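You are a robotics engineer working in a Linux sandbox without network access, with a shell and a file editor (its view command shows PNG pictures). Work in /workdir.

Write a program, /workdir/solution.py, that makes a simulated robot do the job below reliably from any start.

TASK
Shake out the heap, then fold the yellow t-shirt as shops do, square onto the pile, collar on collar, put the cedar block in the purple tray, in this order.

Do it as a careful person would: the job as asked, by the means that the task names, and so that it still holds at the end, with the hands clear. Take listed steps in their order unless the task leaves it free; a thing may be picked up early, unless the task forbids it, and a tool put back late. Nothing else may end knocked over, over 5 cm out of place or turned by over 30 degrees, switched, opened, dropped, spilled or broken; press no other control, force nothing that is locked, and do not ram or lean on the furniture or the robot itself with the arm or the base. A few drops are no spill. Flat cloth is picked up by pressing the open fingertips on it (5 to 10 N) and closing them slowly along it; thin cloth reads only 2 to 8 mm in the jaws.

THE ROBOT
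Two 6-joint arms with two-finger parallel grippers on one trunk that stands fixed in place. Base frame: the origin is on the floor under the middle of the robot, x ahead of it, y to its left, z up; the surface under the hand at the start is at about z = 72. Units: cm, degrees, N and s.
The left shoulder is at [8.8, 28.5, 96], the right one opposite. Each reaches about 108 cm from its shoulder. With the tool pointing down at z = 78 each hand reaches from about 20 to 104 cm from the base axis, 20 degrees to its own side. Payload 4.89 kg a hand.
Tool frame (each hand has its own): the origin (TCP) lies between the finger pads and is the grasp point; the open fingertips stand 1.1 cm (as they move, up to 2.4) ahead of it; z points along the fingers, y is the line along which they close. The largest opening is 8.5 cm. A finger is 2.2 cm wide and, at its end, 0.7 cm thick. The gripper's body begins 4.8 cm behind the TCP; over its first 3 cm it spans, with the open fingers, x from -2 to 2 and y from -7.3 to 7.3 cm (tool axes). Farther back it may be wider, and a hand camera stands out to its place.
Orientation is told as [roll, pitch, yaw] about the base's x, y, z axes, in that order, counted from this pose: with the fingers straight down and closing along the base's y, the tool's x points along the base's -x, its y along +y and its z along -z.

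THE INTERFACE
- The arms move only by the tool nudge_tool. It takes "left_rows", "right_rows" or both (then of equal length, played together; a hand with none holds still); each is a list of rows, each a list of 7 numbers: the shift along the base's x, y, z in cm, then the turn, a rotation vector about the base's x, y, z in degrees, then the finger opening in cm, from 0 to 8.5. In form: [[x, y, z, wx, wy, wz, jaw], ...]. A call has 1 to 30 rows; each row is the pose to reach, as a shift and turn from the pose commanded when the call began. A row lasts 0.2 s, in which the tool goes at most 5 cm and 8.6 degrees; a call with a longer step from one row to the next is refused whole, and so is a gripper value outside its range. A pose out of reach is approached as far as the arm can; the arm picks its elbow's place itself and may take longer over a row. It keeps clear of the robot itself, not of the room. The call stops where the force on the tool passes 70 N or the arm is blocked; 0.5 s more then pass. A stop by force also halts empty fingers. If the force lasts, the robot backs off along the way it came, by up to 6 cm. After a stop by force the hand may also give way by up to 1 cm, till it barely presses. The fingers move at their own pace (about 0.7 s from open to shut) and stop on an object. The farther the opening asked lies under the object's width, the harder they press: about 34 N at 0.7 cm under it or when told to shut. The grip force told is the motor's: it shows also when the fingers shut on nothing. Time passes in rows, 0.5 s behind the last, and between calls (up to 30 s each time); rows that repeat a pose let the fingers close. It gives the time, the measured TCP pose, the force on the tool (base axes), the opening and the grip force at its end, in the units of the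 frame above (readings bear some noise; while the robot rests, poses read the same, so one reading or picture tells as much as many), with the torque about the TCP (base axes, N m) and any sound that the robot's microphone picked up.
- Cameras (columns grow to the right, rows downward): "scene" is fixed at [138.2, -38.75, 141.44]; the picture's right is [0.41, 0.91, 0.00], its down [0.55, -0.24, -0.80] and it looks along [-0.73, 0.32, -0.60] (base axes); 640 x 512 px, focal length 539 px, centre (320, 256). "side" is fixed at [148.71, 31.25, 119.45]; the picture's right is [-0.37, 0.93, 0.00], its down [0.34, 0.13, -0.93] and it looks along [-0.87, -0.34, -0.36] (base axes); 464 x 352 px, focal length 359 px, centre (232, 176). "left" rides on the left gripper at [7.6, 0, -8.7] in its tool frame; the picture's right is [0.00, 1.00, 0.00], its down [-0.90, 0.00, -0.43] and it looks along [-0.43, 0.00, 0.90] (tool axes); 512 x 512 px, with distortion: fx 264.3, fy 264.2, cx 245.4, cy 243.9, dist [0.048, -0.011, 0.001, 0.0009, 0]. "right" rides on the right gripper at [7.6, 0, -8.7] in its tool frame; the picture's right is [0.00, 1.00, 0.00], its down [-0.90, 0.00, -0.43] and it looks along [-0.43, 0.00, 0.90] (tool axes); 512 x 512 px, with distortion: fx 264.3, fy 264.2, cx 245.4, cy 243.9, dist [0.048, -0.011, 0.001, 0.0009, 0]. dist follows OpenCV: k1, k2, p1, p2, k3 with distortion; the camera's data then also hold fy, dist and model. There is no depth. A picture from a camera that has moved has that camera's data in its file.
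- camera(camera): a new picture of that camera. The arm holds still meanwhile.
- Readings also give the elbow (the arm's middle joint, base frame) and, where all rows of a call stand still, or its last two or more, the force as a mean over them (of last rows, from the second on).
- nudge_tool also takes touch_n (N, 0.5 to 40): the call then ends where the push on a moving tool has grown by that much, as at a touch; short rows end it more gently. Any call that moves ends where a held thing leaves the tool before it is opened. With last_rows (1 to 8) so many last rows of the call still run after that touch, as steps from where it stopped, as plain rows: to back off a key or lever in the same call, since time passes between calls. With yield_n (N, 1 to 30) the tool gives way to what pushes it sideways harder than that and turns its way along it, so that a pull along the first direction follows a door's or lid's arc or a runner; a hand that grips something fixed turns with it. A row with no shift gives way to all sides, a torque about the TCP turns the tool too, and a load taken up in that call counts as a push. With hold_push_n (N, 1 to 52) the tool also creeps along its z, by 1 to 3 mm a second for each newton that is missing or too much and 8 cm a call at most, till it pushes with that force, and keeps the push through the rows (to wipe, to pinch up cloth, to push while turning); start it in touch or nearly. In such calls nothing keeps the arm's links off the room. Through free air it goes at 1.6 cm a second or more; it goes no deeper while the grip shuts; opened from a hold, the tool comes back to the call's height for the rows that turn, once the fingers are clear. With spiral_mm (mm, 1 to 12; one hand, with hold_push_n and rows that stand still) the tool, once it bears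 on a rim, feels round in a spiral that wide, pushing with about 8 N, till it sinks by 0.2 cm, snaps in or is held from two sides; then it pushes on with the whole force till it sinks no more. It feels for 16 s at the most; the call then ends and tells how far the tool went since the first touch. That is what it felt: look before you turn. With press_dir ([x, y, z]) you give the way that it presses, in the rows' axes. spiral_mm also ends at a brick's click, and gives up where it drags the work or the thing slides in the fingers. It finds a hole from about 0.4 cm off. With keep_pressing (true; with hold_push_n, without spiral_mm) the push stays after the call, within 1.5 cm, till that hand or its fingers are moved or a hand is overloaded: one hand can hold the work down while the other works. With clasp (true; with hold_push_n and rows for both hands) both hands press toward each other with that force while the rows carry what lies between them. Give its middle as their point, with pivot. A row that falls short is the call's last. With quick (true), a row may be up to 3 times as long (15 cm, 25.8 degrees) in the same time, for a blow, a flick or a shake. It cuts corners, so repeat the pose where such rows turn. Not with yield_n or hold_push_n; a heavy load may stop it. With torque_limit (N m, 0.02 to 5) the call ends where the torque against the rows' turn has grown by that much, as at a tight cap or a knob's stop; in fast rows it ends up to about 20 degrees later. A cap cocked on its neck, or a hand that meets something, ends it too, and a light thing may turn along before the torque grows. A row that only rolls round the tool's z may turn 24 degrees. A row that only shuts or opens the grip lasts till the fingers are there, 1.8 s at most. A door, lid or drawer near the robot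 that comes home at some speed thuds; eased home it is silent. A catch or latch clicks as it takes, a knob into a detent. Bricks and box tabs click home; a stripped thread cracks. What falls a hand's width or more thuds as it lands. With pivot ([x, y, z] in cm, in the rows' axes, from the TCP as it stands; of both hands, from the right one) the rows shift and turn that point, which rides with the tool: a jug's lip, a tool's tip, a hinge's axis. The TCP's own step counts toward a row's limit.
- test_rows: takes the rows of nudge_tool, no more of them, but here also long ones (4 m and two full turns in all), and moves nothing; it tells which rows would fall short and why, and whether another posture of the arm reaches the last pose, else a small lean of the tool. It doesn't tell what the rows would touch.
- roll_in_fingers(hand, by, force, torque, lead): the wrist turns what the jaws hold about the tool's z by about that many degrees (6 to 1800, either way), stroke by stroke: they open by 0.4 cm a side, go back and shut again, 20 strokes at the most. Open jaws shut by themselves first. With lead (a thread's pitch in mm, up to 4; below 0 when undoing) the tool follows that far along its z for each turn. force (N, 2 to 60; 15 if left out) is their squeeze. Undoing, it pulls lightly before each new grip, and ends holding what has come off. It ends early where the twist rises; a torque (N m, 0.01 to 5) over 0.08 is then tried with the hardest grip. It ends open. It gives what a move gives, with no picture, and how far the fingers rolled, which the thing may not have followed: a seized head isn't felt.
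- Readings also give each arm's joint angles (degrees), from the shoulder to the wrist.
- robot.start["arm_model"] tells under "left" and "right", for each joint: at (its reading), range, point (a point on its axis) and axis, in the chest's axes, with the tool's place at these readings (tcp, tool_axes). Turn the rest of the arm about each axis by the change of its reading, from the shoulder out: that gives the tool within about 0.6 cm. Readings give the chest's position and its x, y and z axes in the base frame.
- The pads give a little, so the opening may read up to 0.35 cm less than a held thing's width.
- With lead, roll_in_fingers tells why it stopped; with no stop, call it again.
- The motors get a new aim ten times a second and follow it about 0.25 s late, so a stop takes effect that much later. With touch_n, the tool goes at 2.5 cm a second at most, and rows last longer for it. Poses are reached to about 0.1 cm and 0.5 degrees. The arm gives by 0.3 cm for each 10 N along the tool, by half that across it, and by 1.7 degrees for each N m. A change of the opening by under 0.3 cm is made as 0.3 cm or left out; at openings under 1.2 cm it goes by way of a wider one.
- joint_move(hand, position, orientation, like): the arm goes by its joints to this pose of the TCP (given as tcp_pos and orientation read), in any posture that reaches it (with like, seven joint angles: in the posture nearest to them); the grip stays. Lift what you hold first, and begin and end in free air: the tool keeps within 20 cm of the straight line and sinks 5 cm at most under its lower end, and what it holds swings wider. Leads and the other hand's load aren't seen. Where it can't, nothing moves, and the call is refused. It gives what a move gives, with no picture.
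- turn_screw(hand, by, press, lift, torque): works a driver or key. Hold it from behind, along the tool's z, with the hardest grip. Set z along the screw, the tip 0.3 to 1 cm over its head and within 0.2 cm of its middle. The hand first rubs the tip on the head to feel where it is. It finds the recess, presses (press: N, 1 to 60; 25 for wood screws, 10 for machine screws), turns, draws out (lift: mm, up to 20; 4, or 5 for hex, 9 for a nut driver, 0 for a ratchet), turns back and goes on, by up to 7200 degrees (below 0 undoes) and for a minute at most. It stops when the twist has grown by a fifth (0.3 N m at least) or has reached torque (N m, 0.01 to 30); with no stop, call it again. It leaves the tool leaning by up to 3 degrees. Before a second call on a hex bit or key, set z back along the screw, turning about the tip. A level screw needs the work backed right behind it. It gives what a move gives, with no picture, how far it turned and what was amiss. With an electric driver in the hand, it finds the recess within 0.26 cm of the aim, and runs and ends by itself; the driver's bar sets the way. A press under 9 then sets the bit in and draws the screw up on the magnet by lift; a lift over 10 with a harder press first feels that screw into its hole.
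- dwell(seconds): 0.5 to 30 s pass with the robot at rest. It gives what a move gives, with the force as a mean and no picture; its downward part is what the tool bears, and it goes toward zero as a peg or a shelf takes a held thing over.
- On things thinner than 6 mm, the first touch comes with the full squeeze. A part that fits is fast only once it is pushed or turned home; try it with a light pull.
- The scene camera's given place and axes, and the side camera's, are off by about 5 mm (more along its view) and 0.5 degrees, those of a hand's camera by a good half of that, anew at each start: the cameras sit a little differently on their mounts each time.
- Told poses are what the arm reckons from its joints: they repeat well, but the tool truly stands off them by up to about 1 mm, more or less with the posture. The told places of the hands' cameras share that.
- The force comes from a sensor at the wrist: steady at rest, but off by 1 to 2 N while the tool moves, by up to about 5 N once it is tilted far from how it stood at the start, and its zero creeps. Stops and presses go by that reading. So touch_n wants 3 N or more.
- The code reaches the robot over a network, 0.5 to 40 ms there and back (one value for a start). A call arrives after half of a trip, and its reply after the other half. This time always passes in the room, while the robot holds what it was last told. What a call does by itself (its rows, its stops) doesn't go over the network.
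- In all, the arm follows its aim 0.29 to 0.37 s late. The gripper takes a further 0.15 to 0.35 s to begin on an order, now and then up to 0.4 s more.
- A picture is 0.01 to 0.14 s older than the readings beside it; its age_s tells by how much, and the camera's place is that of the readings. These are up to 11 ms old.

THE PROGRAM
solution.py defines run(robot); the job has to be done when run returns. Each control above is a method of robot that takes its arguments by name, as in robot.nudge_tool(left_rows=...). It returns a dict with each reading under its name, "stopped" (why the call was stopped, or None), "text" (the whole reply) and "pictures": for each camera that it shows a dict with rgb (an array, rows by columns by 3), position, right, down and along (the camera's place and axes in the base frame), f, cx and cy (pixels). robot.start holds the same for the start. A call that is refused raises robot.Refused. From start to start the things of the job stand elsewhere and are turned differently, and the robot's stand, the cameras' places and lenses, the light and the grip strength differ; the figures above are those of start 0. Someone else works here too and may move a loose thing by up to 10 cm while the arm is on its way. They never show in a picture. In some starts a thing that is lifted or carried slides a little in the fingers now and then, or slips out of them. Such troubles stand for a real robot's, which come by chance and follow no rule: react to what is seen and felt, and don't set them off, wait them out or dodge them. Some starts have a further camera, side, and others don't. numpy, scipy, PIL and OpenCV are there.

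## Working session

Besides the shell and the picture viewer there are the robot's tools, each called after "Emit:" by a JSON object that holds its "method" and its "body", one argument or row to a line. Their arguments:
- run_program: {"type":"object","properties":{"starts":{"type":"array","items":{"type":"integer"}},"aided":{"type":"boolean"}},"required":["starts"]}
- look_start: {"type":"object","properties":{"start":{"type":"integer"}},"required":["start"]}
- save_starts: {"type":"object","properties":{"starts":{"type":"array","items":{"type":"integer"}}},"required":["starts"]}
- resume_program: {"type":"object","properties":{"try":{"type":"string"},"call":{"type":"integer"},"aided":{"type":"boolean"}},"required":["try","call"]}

Start 0 reads:
clock: 0.0
left_tcp_pos: [61.64, 39.7, 108.83]
left_orientation: [0.0, 0.0, 0.0]
left_contact_force: [0.0, 0.0, 0.0]
left_wrist_torque: [0.0, 0.0, 0.0]
left_grip_width: 8.52
left_gripper_force: 0.1
left_joint angles: [-11.6, 7.0, 0.0, 90.6, 97.6, 90.0, -11.5]
left_elbow: [11.19, 42.4, 138.2]
right_tcp_pos: [55.11, -10.2, 103.75]
right_orientation: [0.0, 0.1, -0.1]
right_contact_force: [0.0, 0.0, 0.0]
right_wrist_torque: [0.0, 0.0, 0.0]
right_grip_width: 8.52
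right_gripper_force: 0.0
right_joint angles: [19.7, 12.2, 0.0, 92.0, 104.1, 90.0, 19.7]
right_elbow: [14.22, -38.3, 137.51]
chest position: [0.01, -0.0, 96.0]
chest axes: [[1.0, 0.0, 0.0], [0.0, 1.0, 0.0], [0.0, 0.0, 1.0]]
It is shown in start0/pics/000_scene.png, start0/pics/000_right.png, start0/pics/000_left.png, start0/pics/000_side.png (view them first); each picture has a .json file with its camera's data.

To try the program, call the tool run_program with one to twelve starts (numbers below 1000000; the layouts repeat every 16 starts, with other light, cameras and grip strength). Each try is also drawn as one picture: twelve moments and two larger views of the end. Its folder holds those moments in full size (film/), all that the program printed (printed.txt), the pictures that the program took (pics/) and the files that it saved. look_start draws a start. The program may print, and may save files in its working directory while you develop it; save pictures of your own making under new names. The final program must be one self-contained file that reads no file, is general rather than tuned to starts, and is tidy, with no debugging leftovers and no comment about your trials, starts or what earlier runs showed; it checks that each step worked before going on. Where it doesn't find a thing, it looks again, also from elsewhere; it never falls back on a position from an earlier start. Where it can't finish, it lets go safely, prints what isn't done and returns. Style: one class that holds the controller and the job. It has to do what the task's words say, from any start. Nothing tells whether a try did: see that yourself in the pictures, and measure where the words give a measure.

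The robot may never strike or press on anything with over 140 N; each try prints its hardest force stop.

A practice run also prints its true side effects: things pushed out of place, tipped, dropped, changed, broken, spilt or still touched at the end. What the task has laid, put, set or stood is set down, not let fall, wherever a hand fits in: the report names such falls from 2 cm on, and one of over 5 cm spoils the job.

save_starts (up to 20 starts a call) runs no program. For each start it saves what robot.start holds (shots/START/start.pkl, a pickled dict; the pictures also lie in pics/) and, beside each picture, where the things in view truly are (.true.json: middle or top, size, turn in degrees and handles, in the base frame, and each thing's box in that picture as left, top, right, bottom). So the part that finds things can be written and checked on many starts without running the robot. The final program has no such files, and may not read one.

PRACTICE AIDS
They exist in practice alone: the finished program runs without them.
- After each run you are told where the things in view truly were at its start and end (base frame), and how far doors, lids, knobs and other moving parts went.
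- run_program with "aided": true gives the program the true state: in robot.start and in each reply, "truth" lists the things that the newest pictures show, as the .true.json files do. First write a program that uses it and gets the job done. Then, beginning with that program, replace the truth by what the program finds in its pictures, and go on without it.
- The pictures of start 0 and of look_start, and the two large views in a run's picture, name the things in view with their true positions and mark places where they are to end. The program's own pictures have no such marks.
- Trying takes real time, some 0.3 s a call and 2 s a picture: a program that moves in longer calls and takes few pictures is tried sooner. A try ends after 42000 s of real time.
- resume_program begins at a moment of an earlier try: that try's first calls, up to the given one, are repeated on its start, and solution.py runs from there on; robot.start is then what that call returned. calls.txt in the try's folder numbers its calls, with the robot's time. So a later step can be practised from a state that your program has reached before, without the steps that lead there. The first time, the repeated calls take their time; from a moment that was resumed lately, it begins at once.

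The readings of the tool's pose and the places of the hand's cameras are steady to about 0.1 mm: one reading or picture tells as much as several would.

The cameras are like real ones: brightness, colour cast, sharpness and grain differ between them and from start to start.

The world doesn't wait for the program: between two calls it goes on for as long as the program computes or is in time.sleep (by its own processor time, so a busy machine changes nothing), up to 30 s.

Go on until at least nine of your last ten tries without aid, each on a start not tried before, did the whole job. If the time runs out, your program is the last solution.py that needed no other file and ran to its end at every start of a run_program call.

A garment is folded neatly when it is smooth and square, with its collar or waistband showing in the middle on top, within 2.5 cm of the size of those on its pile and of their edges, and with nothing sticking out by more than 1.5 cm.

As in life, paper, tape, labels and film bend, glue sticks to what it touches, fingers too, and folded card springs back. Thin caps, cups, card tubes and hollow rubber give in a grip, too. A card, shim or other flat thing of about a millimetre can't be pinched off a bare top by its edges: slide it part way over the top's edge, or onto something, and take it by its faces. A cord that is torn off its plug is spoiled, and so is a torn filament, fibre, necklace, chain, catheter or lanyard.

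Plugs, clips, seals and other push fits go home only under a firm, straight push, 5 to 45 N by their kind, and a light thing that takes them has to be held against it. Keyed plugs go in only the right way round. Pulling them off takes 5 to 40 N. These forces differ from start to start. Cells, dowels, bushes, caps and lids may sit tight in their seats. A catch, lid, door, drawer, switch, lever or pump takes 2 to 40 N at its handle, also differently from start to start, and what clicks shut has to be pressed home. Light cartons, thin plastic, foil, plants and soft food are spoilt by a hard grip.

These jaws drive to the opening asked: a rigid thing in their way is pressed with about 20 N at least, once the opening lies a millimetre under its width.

```bash
cd /workdir; ls -laR . | head -50; cat start0/pics/*.json; nproc; free -g; python3 -c "import cv2, numpy, scipy; print(cv2.__version__, numpy.__version__, scipy.__version__)"; pip list 2>/dev/null
```

```text
.:
total 16
drwxr-xr-x  4 agent agent 4096 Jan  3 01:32 .
drwxr-xr-x 22 root  root  4096 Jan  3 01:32 ..
drwxr-xr-x  2 agent agent 4096 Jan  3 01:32 pics
drwxr-xr-x  3 agent agent 4096 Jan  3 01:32 start0

./pics:
total 8
drwxr-xr-x 2 agent agent 4096 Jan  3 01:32 .
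drwxr-xr-x 4 agent agent 4096 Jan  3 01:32 ..

./start0:
total 12
drwxr-xr-x 3 agent agent 4096 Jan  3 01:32 .
drwxr-xr-x 4 agent agent 4096 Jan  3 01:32 ..
drwxr-xr-x 2 agent agent 4096 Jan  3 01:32 pics

./start0/pics:
total 1476
drwxr-xr-x 2 agent agent   4096 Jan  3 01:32 .
drwxr-xr-x 3 agent agent   4096 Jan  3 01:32 ..
-rw-r--r-- 1 agent agent    268 Jan  1  1970 000_left.json
-rw-r--r-- 1 agent agent 362849 Jan  1  1970 000_left.png
-rw-r--r-- 1 agent agent    268 Jan  1  1970 000_right.json
-rw-r--r-- 1 agent agent 314763 Jan  1  1970 000_right.png
-rw-r--r-- 1 agent agent    195 Jan  1  1970 000_scene.json
-rw-r--r-- 1 agent agent 527934 Jan  1  1970 000_scene.png
-rw-r--r-- 1 agent agent    197 Jan  1  1970 000_side.json
-rw-r--r-- 1 agent agent 277576 Jan  1  1970 000_side.png
{"position": [53.99, 39.67, 117.52], "right": [-0.0003, 1.0, 0.0004], "down": [0.9032, 0.0002, 0.4291], "along": [0.4291, 0.0005, -0.9032], "f": 264.3, "cx": 245.4, "cy": 243.9, "fy": 264.2, "dist": [0.048, -0.011, 0.001, 0.0009, 0], "model": "radial", "age_s": 0.047}{"position": [47.47, -10.19, 112.47], "right": [0.001, 1.0, 0.0007], "down": [0.9036, -0.0013, 0.4285], "along": [0.4285, 0.0002, -0.9036], "f": 264.3, "cx": 245.4, "cy": 243.9, "fy": 264.2, "dist": [0.048, -0.011, 0.001, 0.0009, 0], "model": "radial", "age_s": 0.026}{"position": [138.2, -38.75, 141.44], "right": [0.405, 0.9143, 0.0], "down": [0.5507, -0.2439, -0.7983], "along": [-0.7299, 0.3233, -0.6023], "f": 538.7, "cx": 320.0, "cy": 256.0, "age_s": 0.053}{"position": [148.71, 31.25, 119.45], "right": [-0.3662, 0.9305, 0.0], "down": [0.3389, 0.1334, -0.9313], "along": [-0.8666, -0.3411, -0.3642], "f": 358.7, "cx": 232.0, "cy": 176.0, "age_s": 0.027}2
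               total        used        free      shared  buff/cache   available
Mem:               3           0           3           0           0           3
Swap:              0           0           0
4.12.0 2.3.5 1.16.1
```

View /workdir/start0/pics/000_scene.png

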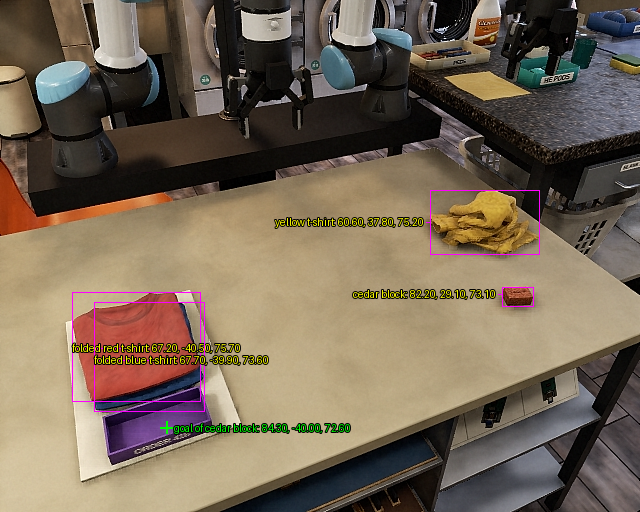

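View /workdir/start0/pics/000_right.png

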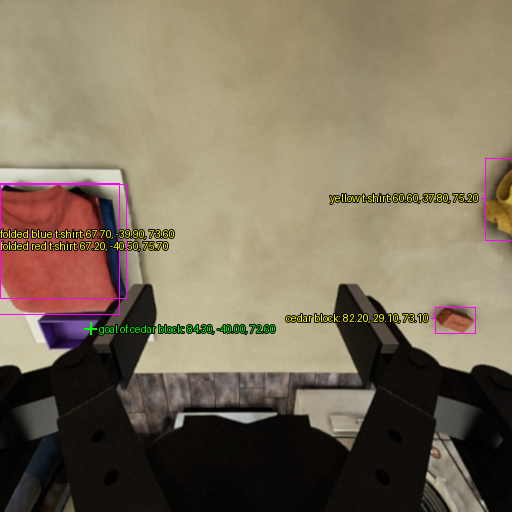

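View /workdir/start0/pics/000_left.png

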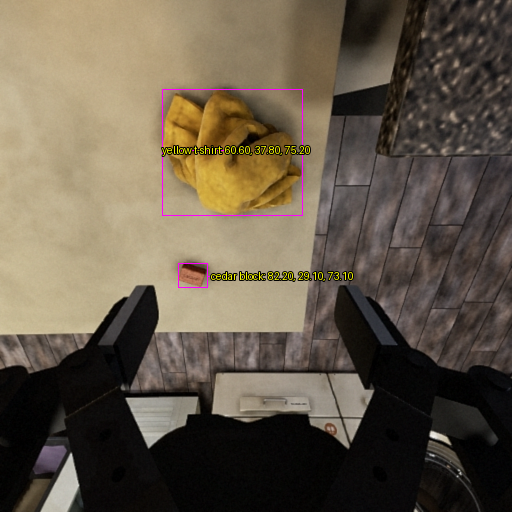

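View /workdir/start0/pics/000_side.png

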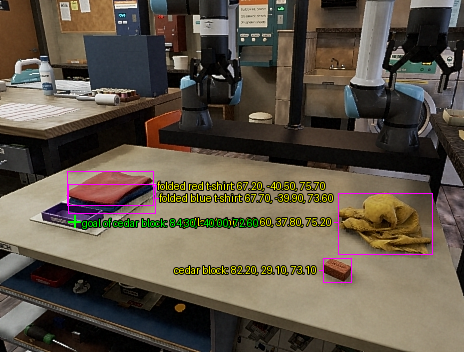

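Emit:
{"method": "save_starts", "body": {
  "starts": [0,1,2,3,4,5,6,7,8,9,10,11,12,13,14,15]
}}

```text
shots/0: start.pkl, pics/000_scene.true.json, pics/000_right.true.json, pics/000_left.true.json, pics/000_side.true.json
shots/1: start.pkl, pics/000_scene.true.json, pics/000_right.true.json, pics/000_left.true.json, pics/000_side.true.json
shots/2: start.pkl, pics/000_scene.true.json, pics/000_right.true.json, pics/000_left.true.json, pics/000_side.true.json
shots/3: start.pkl, pics/000_scene.true.json, pics/000_right.true.json, pics/000_left.true.json, pics/000_side.true.json
shots/4: start.pkl, pics/000_scene.true.json, pics/000_right.true.json, pics/000_left.true.json, pics/000_side.true.json
shots/5: start.pkl, pics/000_scene.true.json, pics/000_right.true.json, pics/000_left.true.json, pics/000_side.true.json
shots/6: start.pkl, pics/000_scene.true.json, pics/000_right.true.json, pics/000_left.true.json, pics/000_side.true.json
shots/7: start.pkl, pics/000_scene.true.json, pics/000_right.true.json, pics/000_left.true.json, pics/000_side.true.json
shots/8: start.pkl, pics/000_scene.true.json, pics/000_right.true.json, pics/000_left.true.json, pics/000_side.true.json
shots/9: start.pkl, pics/000_scene.true.json, pics/000_right.true.json, pics/000_left.true.json, pics/000_side.true.json
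shots/10: start.pkl, pics/000_scene.true.json, pics/000_right.true.json, pics/000_left.true.json, pics/000_side.true.json
shots/11: start.pkl, pics/000_scene.true.json, pics/000_right.true.json, pics/000_left.true.json, pics/000_side.true.json
shots/12: start.pkl, pics/000_scene.true.json, pics/000_right.true.json, pics/000_left.true.json, pics/000_side.true.json
shots/13: start.pkl, pics/000_scene.true.json, pics/000_right.true.json, pics/000_left.true.json, pics/000_side.true.json
shots/14: start.pkl, pics/000_scene.true.json, pics/000_right.true.json, pics/000_left.true.json, pics/000_side.true.json
shots/15: start.pkl, pics/000_scene.true.json, pics/000_right.true.json, pics/000_left.true.json, pics/000_side.true.json
```

```bash
cd /workdir; ls shots/0 shots/0/pics; cat shots/0/pics/000_scene.true.json; echo; python3 -c "
import pickle
d=pickle.load(open('shots/0/start.pkl','rb'))
for k,v in d.items():
    if k=='pictures':
        for c,p in v.items(): print(c,{a:(b.shape if a=='rgb' else b) for a,b in p.items()})
    else: print(k,v)
"
python3 - <<'E'
import json,pickle
for s in range(16):
    d=pickle.load(open(f'/workdir/shots/{s}/start.pkl','rb'))
    t=json.load(open(f'/workdir/shots/{s}/pics/000_scene.true.json'))
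    print(s,d['left_tcp_pos'],d['right_tcp_pos'],d['pictures']['scene']['position'],d['pictures']['scene']['f'],list(d['pictures']))
    print('   ',json.dumps(t)[:1500])
E
```

```text
shots/0:
pics
start.pkl

shots/0/pics:
000_left.json
000_left.png
000_left.true.json
000_right.json
000_right.png
000_right.true.json
000_scene.json
000_scene.png
000_scene.true.json
000_side.json
000_side.png
000_side.true.json
{"time_s": 0.0, "things": [{"name": "yellow t-shirt", "centre": [60.6, 37.8, 75.2], "corners": [[50.9, 29.5, 72.8], [59.5, 27.0, 72.2], [67.7, 47.7, 72.3], [62.2, 49.0, 72.4]], "top_z": 83.1, "own_corners": [[57.6, 45.2, 72.1], [60.7, 38.6, 72.1], [52.8, 30.0, 72.1], [66.1, 45.5, 72.1]], "lies_open": 0.2, "neck": [61.1, 29.1, 72.5], "box": [430, 190, 539, 254]}, {"name": "cedar block", "centre": [82.2, 29.1, 73.1], "size": [4.8, 3.2, 2.2], "yaw": 70.0, "tilt": 0, "foot_top_z": [72.0, 74.2], "box": [502, 287, 533, 306]}, {"name": "purple tray", "top": [84.3, -40.0, 72.6], "size": [13.6, 6.0], "yaw": 90.0}, {"name": "folded red t-shirt", "centre": [67.2, -40.5, 75.7], "size": [18.9, 22.9, 2.1], "yaw": 91.0, "tilt": 0, "foot_top_z": [74.7, 76.7], "box": [72, 292, 200, 401]}, {"name": "folded blue t-shirt", "centre": [67.7, -39.9, 73.6], "size": [18.9, 22.9, 2.1], "yaw": 89.0, "tilt": 0, "foot_top_z": [72.6, 74.7], "box": [94, 302, 204, 411]}]}
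stopped None
text clock: 0.0
left_tcp_pos: [61.64, 39.7, 108.83]
left_orientation: [0.0, 0.0, 0.0]
left_contact_force: [0.0, 0.0, 0.0]
left_wrist_torque: [0.0, 0.0, 0.0]
left_grip_width: 8.52
left_gripper_force: 0.1
left_joint angles: [-11.6, 7.0, 0.0, 90.6, 97.6, 90.0, -11.5]
left_elbow: [11.19, 42.4, 138.2]
right_tcp_pos: [55.11, -10.2, 103.75]
right_orientation: [0.0, 0.1, -0.1]
right_contact_force: [0.0, 0.0, 0.0]
right_wrist_torque: [0.0, 0.0, 0.0]
right_grip_width: 8.52
right_gripper_force: 0.0
right_joint angles: [19.7, 12.2, 0.0, 92.0, 104.1, 90.0, 19.7]
right_elbow: [14.22, -38.3, 137.51]
chest position: [0.01, -0.0, 96.0]
chest axes: [[1.0, 0.0, 0.0], [0.0, 1.0, 0.0], [0.0, 0.0, 1.0]]
clock 0.0
left_tcp_pos [61.64, 39.7, 108.83]
left_orientation [0.0, 0.0, 0.0]
left_contact_force [0.0, 0.0, 0.0]
left_wrist_torque [0.0, 0.0, 0.0]
left_grip_width 8.52
left_gripper_force 0.1
left_joint angles [-11.6, 7.0, 0.0, 90.6, 97.6, 90.0, -11.5]
left_elbow [11.19, 42.4, 138.2]
right_tcp_pos [55.11, -10.2, 103.75]
right_orientation [0.0, 0.1, -0.1]
right_contact_force [0.0, 0.0, 0.0]
right_wrist_torque [0.0, 0.0, 0.0]
right_grip_width 8.52
right_gripper_force 0.0
right_joint angles [19.7, 12.2, 0.0, 92.0, 104.1, 90.0, 19.7]
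right_elbow [14.22, -38.3, 137.51]
chest position [0.01, -0.0, 96.0]
chest axes [[1.0, 0.0, 0.0], [0.0, 1.0, 0.0], [0.0, 0.0, 1.0]]
scene {'position': array([138.2 , -38.75, 141.44]), 'right': array([0.405 , 0.9143, 0.    ]), 'down': array([ 0.5507, -0.2439, -0.7983]), 'along': array([-0.7299,  0.3233, -0.6023]), 'f': 538.7, 'cx': 320.0, 'cy': 256.0, 'age_s': 0.053, 'rgb': (512, 640, 3)}
right {'position': array([ 47.47, -10.19, 112.47]), 'right': array([1.e-03, 1.e+00, 7.e-04]), 'down': array([ 0.9036, -0.0013,  0.4285]), 'along': array([ 4.285e-01,  2.000e-04, -9.036e-01]), 'f': 264.3, 'cx': 245.4, 'cy': 243.9, 'fy': 264.2, 'dist': array([ 0.048 , -0.011 ,  0.001 ,  0.0009,  0.    ]), 'model': 'radial', 'age_s': 0.026, 'rgb': (512, 512, 3)}
left {'position': array([ 53.99,  39.67, 117.52]), 'right': array([-3.e-04,  1.e+00,  4.e-04]), 'down': array([9.032e-01, 2.000e-04, 4.291e-01]), 'along': array([ 4.291e-01,  5.000e-04, -9.032e-01]), 'f': 264.3, 'cx': 245.4, 'cy': 243.9, 'fy': 264.2, 'dist': array([ 0.048 , -0.011 ,  0.001 ,  0.0009,  0.    ]), 'model': 'radial', 'age_s': 0.047, 'rgb': (512, 512, 3)}
side {'position': array([148.71,  31.25, 119.45]), 'right': array([-0.3662,  0.9305,  0.    ]), 'down': array([ 0.3389,  0.1334, -0.9313]), 'along': array([-0.8666, -0.3411, -0.3642]), 'f': 358.7, 'cx': 232.0, 'cy': 176.0, 'age_s': 0.027, 'rgb': (352, 464, 3)}
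arm_model {'left': {'at': [-11.55, 7.02, 0.0, 90.55, 97.56, 89.97, -11.54], 'range': [[-170.0, 170.0], [-95.0, 112.0], [0.0, 0.0], [2.0, 164.0], [-66.0, 273.0], [-170.0, 170.0], [-175.0, 175.0]], 'point': [[6.0, 42.0, 0.0], [8.76, 28.48, 0.0], [8.76, 28.48, 0.0], [11.23, 42.35, 42.18], [49.3, 50.14, 37.02], [51.84, 37.69, 37.02], [61.64, 39.69, 27.02]], 'axis': [[0.0, 0.0, -1.0], [-0.2003, 0.9797, 0.0], [0.0, 0.0, 0.0], [-0.2003, 0.9797, 0.0], [0.2003, -0.9797, 0.0], [0.9797, 0.2003, -0.0002], [0.0001, 0.0005, 1.0]], 'slides': [False, False, False, False, False, False, False], 'tcp': [61.64, 39.69, 12.81], 'tool_axes': [[-1.0, -0.0003, 0.0001], [-0.0003, 1.0, -0.0005], [-0.0001, -0.0005, -1.0]]}, 'right': {'at': [19.67, 12.18, 0.0, 91.97, 104.09, 89.96, 19.74], 'range': [[-170.0, 170.0], [-95.0, 112.0], [0.0, 0.0], [2.0, 164.0], [-66.0, 273.0], [-170.0, 170.0], [-175.0, 175.0]], 'point': [[6.0, -42.0, 0.0], [1.35, -29.01, 0.0], [1.35, -29.01, 0.0], [14.21, -38.32, 41.54], [50.0, -25.53, 31.96], [45.72, -13.57, 31.96], [55.13, -10.2, 21.95]], 'axis': [[0.0, 0.0, 1.0], [-0.3367, 0.9416, 0.0], [0.0, 0.0, 0.0], [-0.3367, 0.9416, 0.0], [0.3367, -0.9416, 0.0], [-0.9416, -0.3367, 0.001], [-0.0011, 0.0004, -1.0]], 'slides': [False, False, False, False, False, False, False], 'tcp': [55.11, -10.19, 7.75], 'tool_axes': [[-1.0, 0.0011, 0.0011], [0.0011, 1.0, 0.0004], [-0.0011, 0.0004, -1.0]]}}
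0 [61.64, 39.7, 108.83] [55.11, -10.2, 103.75] [138.2  -38.75 141.44] 538.7 ['scene', 'right', 'left', 'side']
    {"time_s": 0.0, "things": [{"name": "yellow t-shirt", "centre": [60.6, 37.8, 75.2], "corners": [[50.9, 29.5, 72.8], [59.5, 27.0, 72.2], [67.7, 47.7, 72.3], [62.2, 49.0, 72.4]], "top_z": 83.1, "own_corners": [[57.6, 45.2, 72.1], [60.7, 38.6, 72.1], [52.8, 30.0, 72.1], [66.1, 45.5, 72.1]], "lies_open": 0.2, "neck": [61.1, 29.1, 72.5], "box": [430, 190, 539, 254]}, {"name": "cedar block", "centre": [82.2, 29.1, 73.1], "size": [4.8, 3.2, 2.2], "yaw": 70.0, "tilt": 0, "foot_top_z": [72.0, 74.2], "box": [502, 287, 533, 306]}, {"name": "purple tray", "top": [84.3, -40.0, 72.6], "size": [13.6, 6.0], "yaw": 90.0}, {"name": "folded red t-shirt", "centre": [67.2, -40.5, 75.7], "size": [18.9, 22.9, 2.1], "yaw": 91.0, "tilt": 0, "foot_top_z": [74.7, 76.7], "box": [72, 292, 200, 401]}, {"name": "folded blue t-shirt", "centre": [67.7, -39.9, 73.6], "size": [18.9, 22.9, 2.1], "yaw": 89.0, "tilt": 0, "foot_top_z": [72.6, 74.7], "box": [94, 302, 204, 411]}]}
1 [64.25, 24.56, 101.49] [58.84, -38.82, 103.45] [141.72  23.09 183.42] 687.8 ['scene', 'right', 'left', 'side']
    {"time_s": 0.0, "things": [{"name": "yellow t-shirt", "centre": [75.8, -32.1, 75.2], "corners": [[87.7, -27.8, 72.8], [80.6, -22.3, 72.2], [65.6, -38.8, 72.3], [70.3, -42.0, 72.4]], "top_z": 83.1, "own_corners": [[75.9, -40.0, 72.1], [75.4, -32.7, 72.1], [85.8, -27.5, 72.1], [67.9, -37.3, 72.1]], "lies_open": 0.21, "neck": [78.4, -23.8, 72.5], "box": [47, 336, 143, 446]}, {"name": "cedar block", "centre": [48.8, -17.4, 73.1], "size": [4.8, 3.2, 2.2], "yaw": -55.0, "tilt": 0, "foot_top_z": [72.0, 74.2], "box": [199, 279, 226, 302]}, {"name": "purple tray", "top": [46.0, 50.2, 72.6], "size": [13.6, 6.0], "yaw":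 -89.0}, {"name": "folded red t-shirt", "centre": [63.1, 50.9, 75.7], "size": [18.9, 22.9, 2.1], "yaw": -88.0, "tilt": 0, "foot_top_z": [74.7, 76.7], "box": [497, 336, 605, 444]}, {"name": "folded blue t-shirt", "centre": [62.6, 50.3, 73.6], "size": [18.9, 22.9, 2.1], "yaw": -91.0, "tilt": 0, "foot_top_z": [72.6, 74.7], "box": [489, 340, 591, 447]}, {"name": "order board", "centre": [58.8, 50.4, 73.5], "size": [23.0, 34.0, 3.0], "yaw": -89.0, "tilt": 0, "foot_top_z": [72.0, 75.0], "box": [477, 300, 612, 468]}]}
2 [59.52, 50.6, 105.56] [60.94, -12.16, 107.23] [ 97.66 -76.21 153.39] 429.9 ['scene', 'right', 'left', 'side']
    {"time_s": 0.0, "things": [{"name": "yellow t-shirt", "centre": [68.1, 33.0, 75.2], "corners": [[55.7, 29.9, 72.8], [62.3, 23.8, 72.2], [78.9, 38.6, 72.3], [74.5, 42.3, 72.4]], "top_z": 83.1, "own_corners": [[68.7, 40.9, 72.1], [68.5, 33.6, 72.1], [57.6, 29.5, 72.1], [76.5, 37.3, 72.1]], "lies_open": 0.21, "neck": [64.6, 25.0, 72.5], "box": [296, 152, 373, 198]}, {"name": "cedar block", "centre": [92.2, 31.0, 73.1], "size": [4.8, 3.2, 2.2], "yaw": 110.0, "tilt": 0, "foot_top_z": [72.0, 74.2], "box": [404, 190, 418, 205]}, {"name": "purple tray", "top": [94.3, -40.0, 72.6], "size": [13.6, 6.0], "yaw": 90.0}, {"name": "yellow cleaning cloth", "centre": [27.7, 67.7, 88.1], "corners": [[17.7, 60.4, 88.1], [37.3, 59.8, 88.1], [38.1, 75.7, 88.2], [18.4, 76.3, 88.1]], "top_z": 88.2, "own_corners": [[38.1, 75.7, 88.2], [18.4, 76.3, 88.1], [17.7, 60.4, 88.1], [37.3, 59.8, 88.1]], "lies_open": 1.0, "box": [248, 62, 291, 86]}]}
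3 [52.31, 30.39, 108.68] [53.7, -16.08, 105.81] [ 14.79 102.07 139.01] 472.3 ['scene', 'right', 'left', 'side']
    {"time_s": 0.0, "things": [{"name": "yellow t-shirt", "centre": [64.2, -18.2, 75.2], "corners": [[76.8, -16.8, 72.8], [71.1, -9.8, 72.2], [52.7, -22.3, 72.3], [56.6, -26.5, 72.4]], "top_z": 83.1, "own_corners": [[62.5, -25.9, 72.1], [63.7, -18.7, 72.1], [75.0, -16.1, 72.1], [55.3, -21.4, 72.1]], "lies_open": 0.21, "neck": [68.7, -10.7, 72.5], "box": [216, 154, 297, 200]}, {"name": "cedar block", "centre": [37.6, -9.8, 73.1], "size": [4.8, 3.2, 2.2], "yaw": -61.0, "tilt": 0, "foot_top_z": [72.0, 74.2], "box": [329, 200, 344, 216]}, {"name": "purple tray", "top": [37.6, 60.1, 72.6], "size": [13.6, 6.0], "yaw": -90.0}, {"name": "folded red t-shirt", "centre": [54.7, 60.6, 75.7], "size": [18.9, 22.9, 2.1], "yaw": -89.0, "tilt": 0, "foot_top_z": [74.7, 76.7], "box": [65, 345, 225, 451]}]}
4 [62.26, 16.7, 108.71] [51.93, -32.08, 102.59] [101.68  11.84 168.86] 484.3 ['scene', 'right', 'left', 'side']
    {"time_s": 0.0, "things": [{"name": "yellow t-shirt", "centre": [71.4, -30.2, 75.2], "corners": [[83.7, -26.8, 72.8], [77.0, -20.9, 72.2], [60.7, -36.1, 72.3], [65.2, -39.6, 72.4]], "top_z": 83.1, "own_corners": [[70.9, -38.1, 72.1], [71.0, -30.8, 72.1], [81.8, -26.5, 72.1], [63.1, -34.7, 72.1]], "lies_open": 0.21, "neck": [74.7, -22.1, 72.5], "box": [96, 334, 183, 449]}, {"name": "cedar block", "centre": [45.3, -25.9, 73.1], "size": [4.8, 3.2, 2.2], "yaw": -71.0, "tilt": 0, "foot_top_z": [72.0, 74.2], "box": [192, 272, 214, 290]}, {"name": "purple tray", "top": [40.8, 45.6, 72.6], "size": [13.6, 6.0], "yaw": -90.0}, {"name": "folded red t-shirt", "centre": [57.9, 46.2, 75.7], "size": [18.9, 22.9, 2.1], "yaw": -89.0, "tilt": 0, "foot_top_z": [74.7, 76.7], "box": [480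, 331, 581, 445]}]}
5 [47.08, 43.41, 107.28] [54.77, -11.69, 98.57] [132.42  52.28 148.01] 481.6 ['scene', 'right', 'left', 'side']
    {"time_s": 0.0, "things": [{"name": "yellow t-shirt", "centre": [68.9, 38.9, 75.2], "corners": [[57.7, 32.8, 72.8], [65.6, 28.5, 72.2], [77.9, 47.1, 72.3], [72.7, 49.5, 72.4]], "top_z": 83.1, "own_corners": [[67.5, 46.7, 72.1], [69.1, 39.6, 72.1], [59.6, 32.9, 72.1], [75.9, 45.2, 72.1]], "lies_open": 0.21, "neck": [67.5, 30.3, 72.5], "box": [413, 296, 509, 400]}, {"name": "cedar block", "centre": [88.9, 32.3, 73.1], "size": [4.8, 3.2, 2.2], "yaw": 97.0, "tilt": 0, "foot_top_z": [72.0, 74.2], "box": [359, 384, 391, 414]}, {"name": "purple tray", "top": [94.3, -35.0, 72.6], "size": [13.6, 6.0], "yaw": 90.0}, {"name": "folded red t-shirt", "centre": [77.2, -35.5, 75.7], "size": [18.9, 22.9, 2.1], "yaw": 91.0, "tilt": 0, "foot_top_z": [74.7, 76.7], "box": [114, 191, 221, 255]}, {"name": "yellow cleaning cloth", "centre": [27.7, 72.7, 88.1], "corners": [[17.7, 65.4, 88.1], [37.3, 64.8, 88.1], [38.1, 80.7, 88.2], [18.4, 81.3, 88.1]], "top_z": 88.2, "own_corners": [[38.1, 80.7, 88.2], [18.4, 81.3, 88.1], [17.7, 65.4, 88.1], [37.3, 64.8, 88.1]], "lies_open": 1.0}, {"name": "folded blue t-shirt", "centre": [77.7, -34.9, 73.6], "size": [18.9, 22.9, 2.1], "yaw": 89.0, "tilt": 0, "foot_top_z": [72.6, 74.7], "box": [116, 220, 222, 264]}, {"name": "order board", "centre": [81.5, -35.0, 73.5], "size": [23.0, 34.0, 3.0], "yaw": 90.0, "tilt": 0, "foot_top_z": [72.0, 75.0], "box": [71, 199, 240, 299]}]}
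6 [47.66, 39.95, 103.87] [53.73, -16.01, 107.17] [153.8    9.45 143.31] 507.0 ['scene', 'right', 'left', 'side']
    {"time_s": 0.0, "things": [{"name": "yellow t-shirt", "centre": [71.9, 33.7, 75.2], "corners": [[60.2, 28.8, 72.8], [67.6, 23.7, 72.2], [81.8, 40.9, 72.3], [76.9, 43.9, 72.4]], "top_z": 83.1, "own_corners": [[71.4, 41.6, 72.1], [72.3, 34.4, 72.1], [62.1, 28.7, 72.1], [79.6, 39.3, 72.1]], "lies_open": 0.2, "neck": [69.7, 25.3, 72.5], "box": [453, 281, 563, 365]}, {"name": "cedar block", "centre": [92.7, 31.5, 73.1], "size": [4.8, 3.2, 2.2], "yaw": 62.0, "tilt": 0, "foot_top_z": [72.0, 74.2], "box": [490, 387, 525, 419]}, {"name": "purple tray", "top": [94.3, -40.0, 72.6], "size": [13.6, 6.0], "yaw": 90.0}, {"name": "yellow cleaning cloth", "centre": [27.7, 67.7, 88.1], "corners": [[17.7, 60.4, 88.1], [37.3, 59.8, 88.1], [38.1, 75.7, 88.2], [18.4, 76.3, 88.1]], "top_z": 88.2, "own_corners": [[38.1, 75.7, 88.2], [18.4, 76.3, 88.1], [17.7, 60.4, 88.1], [37.3, 59.8, 88.1]], "lies_open": 1.0, "box": [595, 153, 640, 189]}]}
7 [50.6, 39.49, 100.42] [55.04, -10.45, 106.14] [153.19  -5.36 145.42] 527.9 ['scene', 'right', 'left', 'side']
    {"time_s": 0.0, "things": [{"name": "yellow t-shirt", "centre": [71.0, 32.5, 75.2], "corners": [[59.9, 26.2, 72.8], [67.9, 22.1, 72.2], [79.9, 40.9, 72.3], [74.6, 43.2, 72.4]], "top_z": 83.1, "own_corners": [[69.5, 40.3, 72.1], [71.2, 33.2, 72.1], [61.8, 26.3, 72.1], [77.9, 39.0, 72.1]], "lies_open": 0.21, "neck": [69.8, 23.9, 72.5], "box": [449, 262, 561, 336]}, {"name": "cedar block", "centre": [93.7, 29.6, 73.1], "size": [4.8, 3.2, 2.2], "yaw": 106.0, "tilt": 0, "foot_top_z": [72.0, 74.2], "box": [505, 376, 541, 403]}, {"name": "purple tray", "top": [94.3, -40.0, 72.6], "size": [13.6, 6.0], "yaw": 90.0}, {"name": "yellow cleaning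 cloth", "centre": [27.7, 67.7, 88.1], "corners": [[17.7, 60.4, 88.1], [37.3, 59.8, 88.1], [38.1, 75.7, 88.2], [18.4, 76.3, 88.1]], "top_z": 88.2, "own_corners": [[38.1, 75.7, 88.2], [18.4, 76.3, 88.1], [17.7, 60.4, 88.1], [37.3, 59.8, 88.1]], "lies_open": 1.0, "box": [566, 131, 640, 165]}]}
8 [53.06, 37.05, 101.51] [67.49, -15.56, 100.51] [127.45 -47.96 155.05] 445.8 ['scene', 'right', 'left', 'side']
    {"time_s": 0.0, "things": [{"name": "yellow t-shirt", "centre": [72.2, 37.8, 75.2], "corners": [[60.2, 33.6, 72.8], [67.3, 28.1, 72.2], [82.5, 44.4, 72.3], [77.7, 47.7, 72.4]], "top_z": 83.1, "own_corners": [[72.1, 45.7, 72.1], [72.6, 38.4, 72.1], [62.1, 33.3, 72.1], [80.1, 42.9, 72.1]], "lies_open": 0.21, "neck": [69.5, 29.5, 72.5], "box": [381, 166, 467, 218]}, {"name": "cedar block", "centre": [91.8, 36.6, 73.1], "size": [4.8, 3.2, 2.2], "yaw": 90.0, "tilt": 0, "foot_top_z": [72.0, 74.2], "box": [468, 225, 490, 244]}, {"name": "purple tray", "top": [94.3, -35.0, 72.6], "size": [13.6, 6.0], "yaw": 90.0}, {"name": "folded red t-shirt", "centre": [77.2, -35.5, 75.7], "size": [18.9, 22.9, 2.1], "yaw": 91.0, "tilt": 0, "foot_top_z": [74.7, 76.7], "box": [143, 303, 270, 417]}, {"name": "folded blue t-shirt", "centre": [77.7, -34.9, 73.6], "size": [18.9, 22.9, 2.1], "yaw": 89.0, "tilt": 0, "foot_top_z": [72.6, 74.7], "box": [197, 308, 274, 422]}, {"name": "order board", "centre": [81.5, -35.0, 73.5], "size": [23.0, 34.0, 3.0], "yaw": 90.0, "tilt": 0, "foot_top_z": [72.0, 75.0], "box": [131, 294, 320, 484]}]}
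9 [62.4, 41.56, 102.62] [61.93, -10.13, 98.47] [135.92 -24.31 167.08] 512.0 ['scene', 'right', 'left', 'side']
    {"time_s": 0.0, "things": [{"name": "yellow t-shirt", "centre": [71.4, 32.4, 75.2], "corners": [[58.9, 30.2, 72.8], [65.0, 23.6, 72.2], [82.6, 37.3, 72.3], [78.5, 41.2, 72.4]], "top_z": 83.1, "own_corners": [[72.7, 40.3, 72.1], [71.9, 33.0, 72.1], [60.8, 29.6, 72.1], [80.1, 36.2, 72.1]], "lies_open": 0.21, "neck": [67.5, 24.7, 72.5], "box": [412, 189, 505, 255]}, {"name": "cedar block", "centre": [95.6, 30.4, 73.1], "size": [4.8, 3.2, 2.2], "yaw": 71.0, "tilt": 0, "foot_top_z": [72.0, 74.2], "box": [490, 299, 518, 316]}, {"name": "purple tray", "top": [98.0, -40.4, 72.6], "size": [13.6, 6.0], "yaw": 89.0}, {"name": "yellow cleaning cloth", "centre": [32.7, 67.7, 88.1], "corners": [[22.7, 60.4, 88.1], [42.3, 59.8, 88.1], [43.1, 75.7, 88.2], [23.4, 76.3, 88.1]], "top_z": 88.2, "own_corners": [[43.1, 75.7, 88.2], [23.4, 76.3, 88.1], [22.7, 60.4, 88.1], [42.3, 59.8, 88.1]], "lies_open": 1.0, "box": [474, 31, 564, 78]}, {"name": "folded red t-shirt", "centre": [80.8, -40.5, 75.7], "size": [18.9, 22.9, 2.1], "yaw": 90.0, "tilt": 0, "foot_top_z": [74.7, 76.7], "box": [103, 292, 207, 405]}, {"name": "folded blue t-shirt", "centre": [81.4, -39.9, 73.6], "size": [18.9, 22.9, 2.1], "yaw": 87.0, "tilt": 0, "foot_top_z": [72.6, 74.7], "box": [122, 302, 211, 409]}]}
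10 [55.9, 3.71, 103.53] [55.74, -46.83, 108.42] [144.15 -13.05 140.74] 505.4 ['scene', 'right', 'left', 'side']
    {"time_s": 0.0, "things": [{"name": "yellow t-shirt", "centre": [88.7, -39.6, 75.2], "corners": [[100.7, -35.4, 72.8], [93.6, -29.9, 72.2], [78.4, -46.2, 72.3], [83.1, -49.4, 72.4]], "top_z": 83.1, "own_corners": [[88.7, -47.5, 72.1], [88.3, -40.2, 72.1], [98.8, -35.1, 72.1], [80.7, -44.7, 72.1]], "lies_open": 0.2, "neck": [91.4, -31.3, 72.5], "box": [91, 340, 210, 467]}, {"name": "cedar block", "centre": [66.0, -33.0, 73.1], "size": [4.8, 3.2, 2.2], "yaw": -115.0, "tilt": 0, "foot_top_z": [72.0, 74.2], "box": [197, 298, 226, 320]}, {"name": "purple tray", "top": [60.7, 35.0, 72.6], "size": [13.6, 6.0], "yaw": -90.0}]}
11 [54.9, 11.3, 99.39] [63.56, -46.03, 106.66] [135.76 -17.88 153.03] 520.9 ['scene', 'right', 'left', 'side']
    {"time_s": 0.0, "things": [{"name": "yellow t-shirt", "centre": [89.3, -43.7, 75.2], "corners": [[101.8, -41.1, 72.8], [95.5, -34.7, 72.2], [78.3, -48.8, 72.3], [82.5, -52.7, 72.4]], "top_z": 83.1, "own_corners": [[88.3, -51.5, 72.1], [88.9, -44.3, 72.1], [99.9, -40.6, 72.1], [80.8, -47.6, 72.1]], "lies_open": 0.21, "neck": [93.1, -35.8, 72.5], "box": [75, 365, 192, 498]}, {"name": "cedar block", "centre": [61.0, -32.3, 73.1], "size": [4.8, 3.2, 2.2], "yaw": -100.0, "tilt": 0, "foot_top_z": [72.0, 74.2], "box": [197, 280, 224, 299]}, {"name": "purple tray", "top": [60.9, 35.3, 72.6], "size": [13.6, 6.0], "yaw": -91.0}, {"name": "order board", "centre": [73.7, 35.1, 73.5], "size": [23.0, 34.0, 3.0], "yaw": -91.0, "tilt": 0, "foot_top_z": [72.0, 75.0], "box": [468, 242, 640, 390]}, {"name": "folded red t-shirt", "centre": [78.0, 35.6, 75.7], "size": [18.9, 22.9, 2.1], "yaw": -89.0, "tilt": 0, "foot_top_z": [74.7, 76.7], "box": [504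, 271, 637, 369]}, {"name": "folded blue t-shirt", "centre": [77.4, 35.0, 73.6], "size": [18.9, 22.9, 2.1], "yaw": -92.0, "tilt": 0, "foot_top_z": [72.6, 74.7], "box": [499, 282, 619, 372]}, {"name": "pump motor", "centre": [60.2, 16.8, 58.5], "size": [15.2, 8.8, 10.5], "yaw": -90.0, "tilt": 0, "foot_top_z": [53.3, 63.8]}]}
12 [66.56, 37.67, 105.62] [55.16, -10.03, 101.8] [ 86.07  57.04 166.64] 512.8 ['scene', 'right', 'left', 'side']
    {"time_s": 0.0, "things": [{"name": "yellow t-shirt", "centre": [69.9, 32.2, 75.2], "corners": [[57.5, 29.1, 72.8], [64.1, 23.0, 72.2], [80.7, 37.8, 72.3], [76.3, 41.5, 72.4]], "top_z": 83.1, "own_corners": [[70.5, 40.1, 72.1], [70.3, 32.8, 72.1], [59.4, 28.7, 72.1], [78.3, 36.5, 72.1]], "lies_open": 0.21, "neck": [66.4, 24.2, 72.5], "box": [300, 357, 405, 482]}, {"name": "cedar block", "centre": [89.8, 30.6, 73.1], "size": [4.8, 3.2, 2.2], "yaw": 111.0, "tilt": 0, "foot_top_z": [72.0, 74.2], "box": [227, 434, 258, 469]}, {"name": "purple tray", "top": [94.3, -40.0, 72.6], "size": [13.6, 6.0], "yaw": 90.0}]}
13 [52.88, 18.55, 105.73] [51.83, -21.33, 102.19] [102.34  45.62 163.43] 493.5 ['scene', 'right', 'left', 'side']
    {"time_s": 0.0, "things": [{"name": "yellow t-shirt", "centre": [71.3, -22.1, 75.2], "corners": [[83.9, -20.7, 72.8], [78.2, -13.7, 72.2], [59.8, -26.2, 72.3], [63.7, -30.4, 72.4]], "top_z": 83.1, "own_corners": [[69.6, -29.8, 72.1], [70.8, -22.6, 72.1], [82.1, -20.0, 72.1], [62.4, -25.3, 72.1]], "lies_open": 0.21, "neck": [75.8, -14.6, 72.5], "box": [69, 303, 160, 397]}, {"name": "cedar block", "centre": [41.9, -13.6, 73.1], "size": [4.8, 3.2, 2.2], "yaw": -97.0, "tilt": 0, "foot_top_z": [72.0, 74.2], "box": [218, 261, 242, 282]}, {"name": "purple tray", "top": [40.7, 55.0, 72.6], "size": [13.6, 6.0], "yaw": -90.0}]}
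14 [54.77, 11.81, 98.59] [52.44, -34.82, 102.25] [ 91.79  78.76 138.76] 547.3 ['scene', 'right', 'left', 'side']
    {"time_s": 0.0, "things": [{"name": "yellow t-shirt", "centre": [92.4, -41.1, 75.2], "corners": [[104.0, -36.1, 72.8], [96.5, -31.1, 72.2], [82.6, -48.5, 72.3], [87.6, -51.4, 72.4]], "top_z": 83.1, "own_corners": [[93.0, -49.0, 72.1], [92.0, -41.8, 72.1], [102.1, -35.9, 72.1], [84.8, -46.8, 72.1]], "lies_open": 0.21, "neck": [94.4, -32.7, 72.5], "box": [22, 191, 119, 264]}, {"name": "cedar block", "centre": [63.2, -34.1, 73.1], "size": [4.8, 3.2, 2.2], "yaw": -94.0, "tilt": 0, "foot_top_z": [72.0, 74.2], "box": [202, 210, 220, 228]}, {"name": "purple tray", "top": [60.7, 35.0, 72.6], "size": [13.6, 6.0], "yaw": -90.0}, {"name": "order board", "centre": [73.5, 35.0, 73.5], "size": [23.0, 34.0, 3.0], "yaw": -90.0, "tilt": 0, "foot_top_z": [72.0, 75.0], "box": [150, 370, 443, 512]}, {"name": "folded red t-shirt", "centre": [77.8, 35.5, 75.7], "size": [18.9, 22.9, 2.1], "yaw": -89.0, "tilt": 0, "foot_top_z": [74.7, 76.7], "box": [171, 393, 363, 512]}, {"name": "folded blue t-shirt", "centre": [77.3, 34.9, 73.6], "size": [18.9, 22.9, 2.1], "yaw": -91.0, "tilt": 0, "foot_top_z": [72.6, 74.7], "box": [307, 483, 363, 512]}, {"name": "pump motor", "centre": [60.2, 16.8, 58.5], "size": [15.2, 8.8, 10.5], "yaw": -90.0, "tilt": 0, "foot_top_z": [53.3, 63.8]}]}
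15 [55.6, 7.22, 108.84] [51.85, -47.59, 107.33] [ 94.01  51.25 166.34] 484.3 ['scene', 'right', 'left', 'side']
    {"time_s": 0.0, "things": [{"name": "yellow t-shirt", "centre": [89.4, -45.4, 75.2], "corners": [[101.8, -42.4, 72.8], [95.3, -36.2, 72.2], [78.6, -51.0, 72.3], [83.0, -54.6, 72.4]], "top_z": 83.1, "own_corners": [[88.7, -53.3, 72.1], [89.0, -46.0, 72.1], [99.9, -41.9, 72.1], [81.0, -49.7, 72.1]], "lies_open": 0.2, "neck": [92.9, -37.4, 72.5], "box": [63, 199, 145, 273]}, {"name": "cedar block", "centre": [61.0, -34.5, 73.1], "size": [4.8, 3.2, 2.2], "yaw": -105.0, "tilt": 0, "foot_top_z": [72.0, 74.2], "box": [219, 204, 236, 224]}, {"name": "purple tray", "top": [61.0, 35.3, 72.6], "size": [13.6, 6.0], "yaw": -89.0}]}
```

```bash
cd /workdir; mkdir -p dev; python3 - <<'E'
import pickle,cv2,numpy as np
ims=[]
for s in range(16):
    d=pickle.load(open(f'/workdir/shots/{s}/start.pkl','rb'))
    im=d['pictures']['scene']['rgb'][:,:,::-1].copy()
    cv2.putText(im,str(s),(10,30),0,1,(0,255,0),2)
    ims.append(im)
for k in range(4):
    q=ims[4*k:4*k+4]
    cv2.imwrite(f'dev/m{k}.png',np.vstack([np.hstack(q[:2]),np.hstack(q[2:])]))
E
```

```text
(no output)
```

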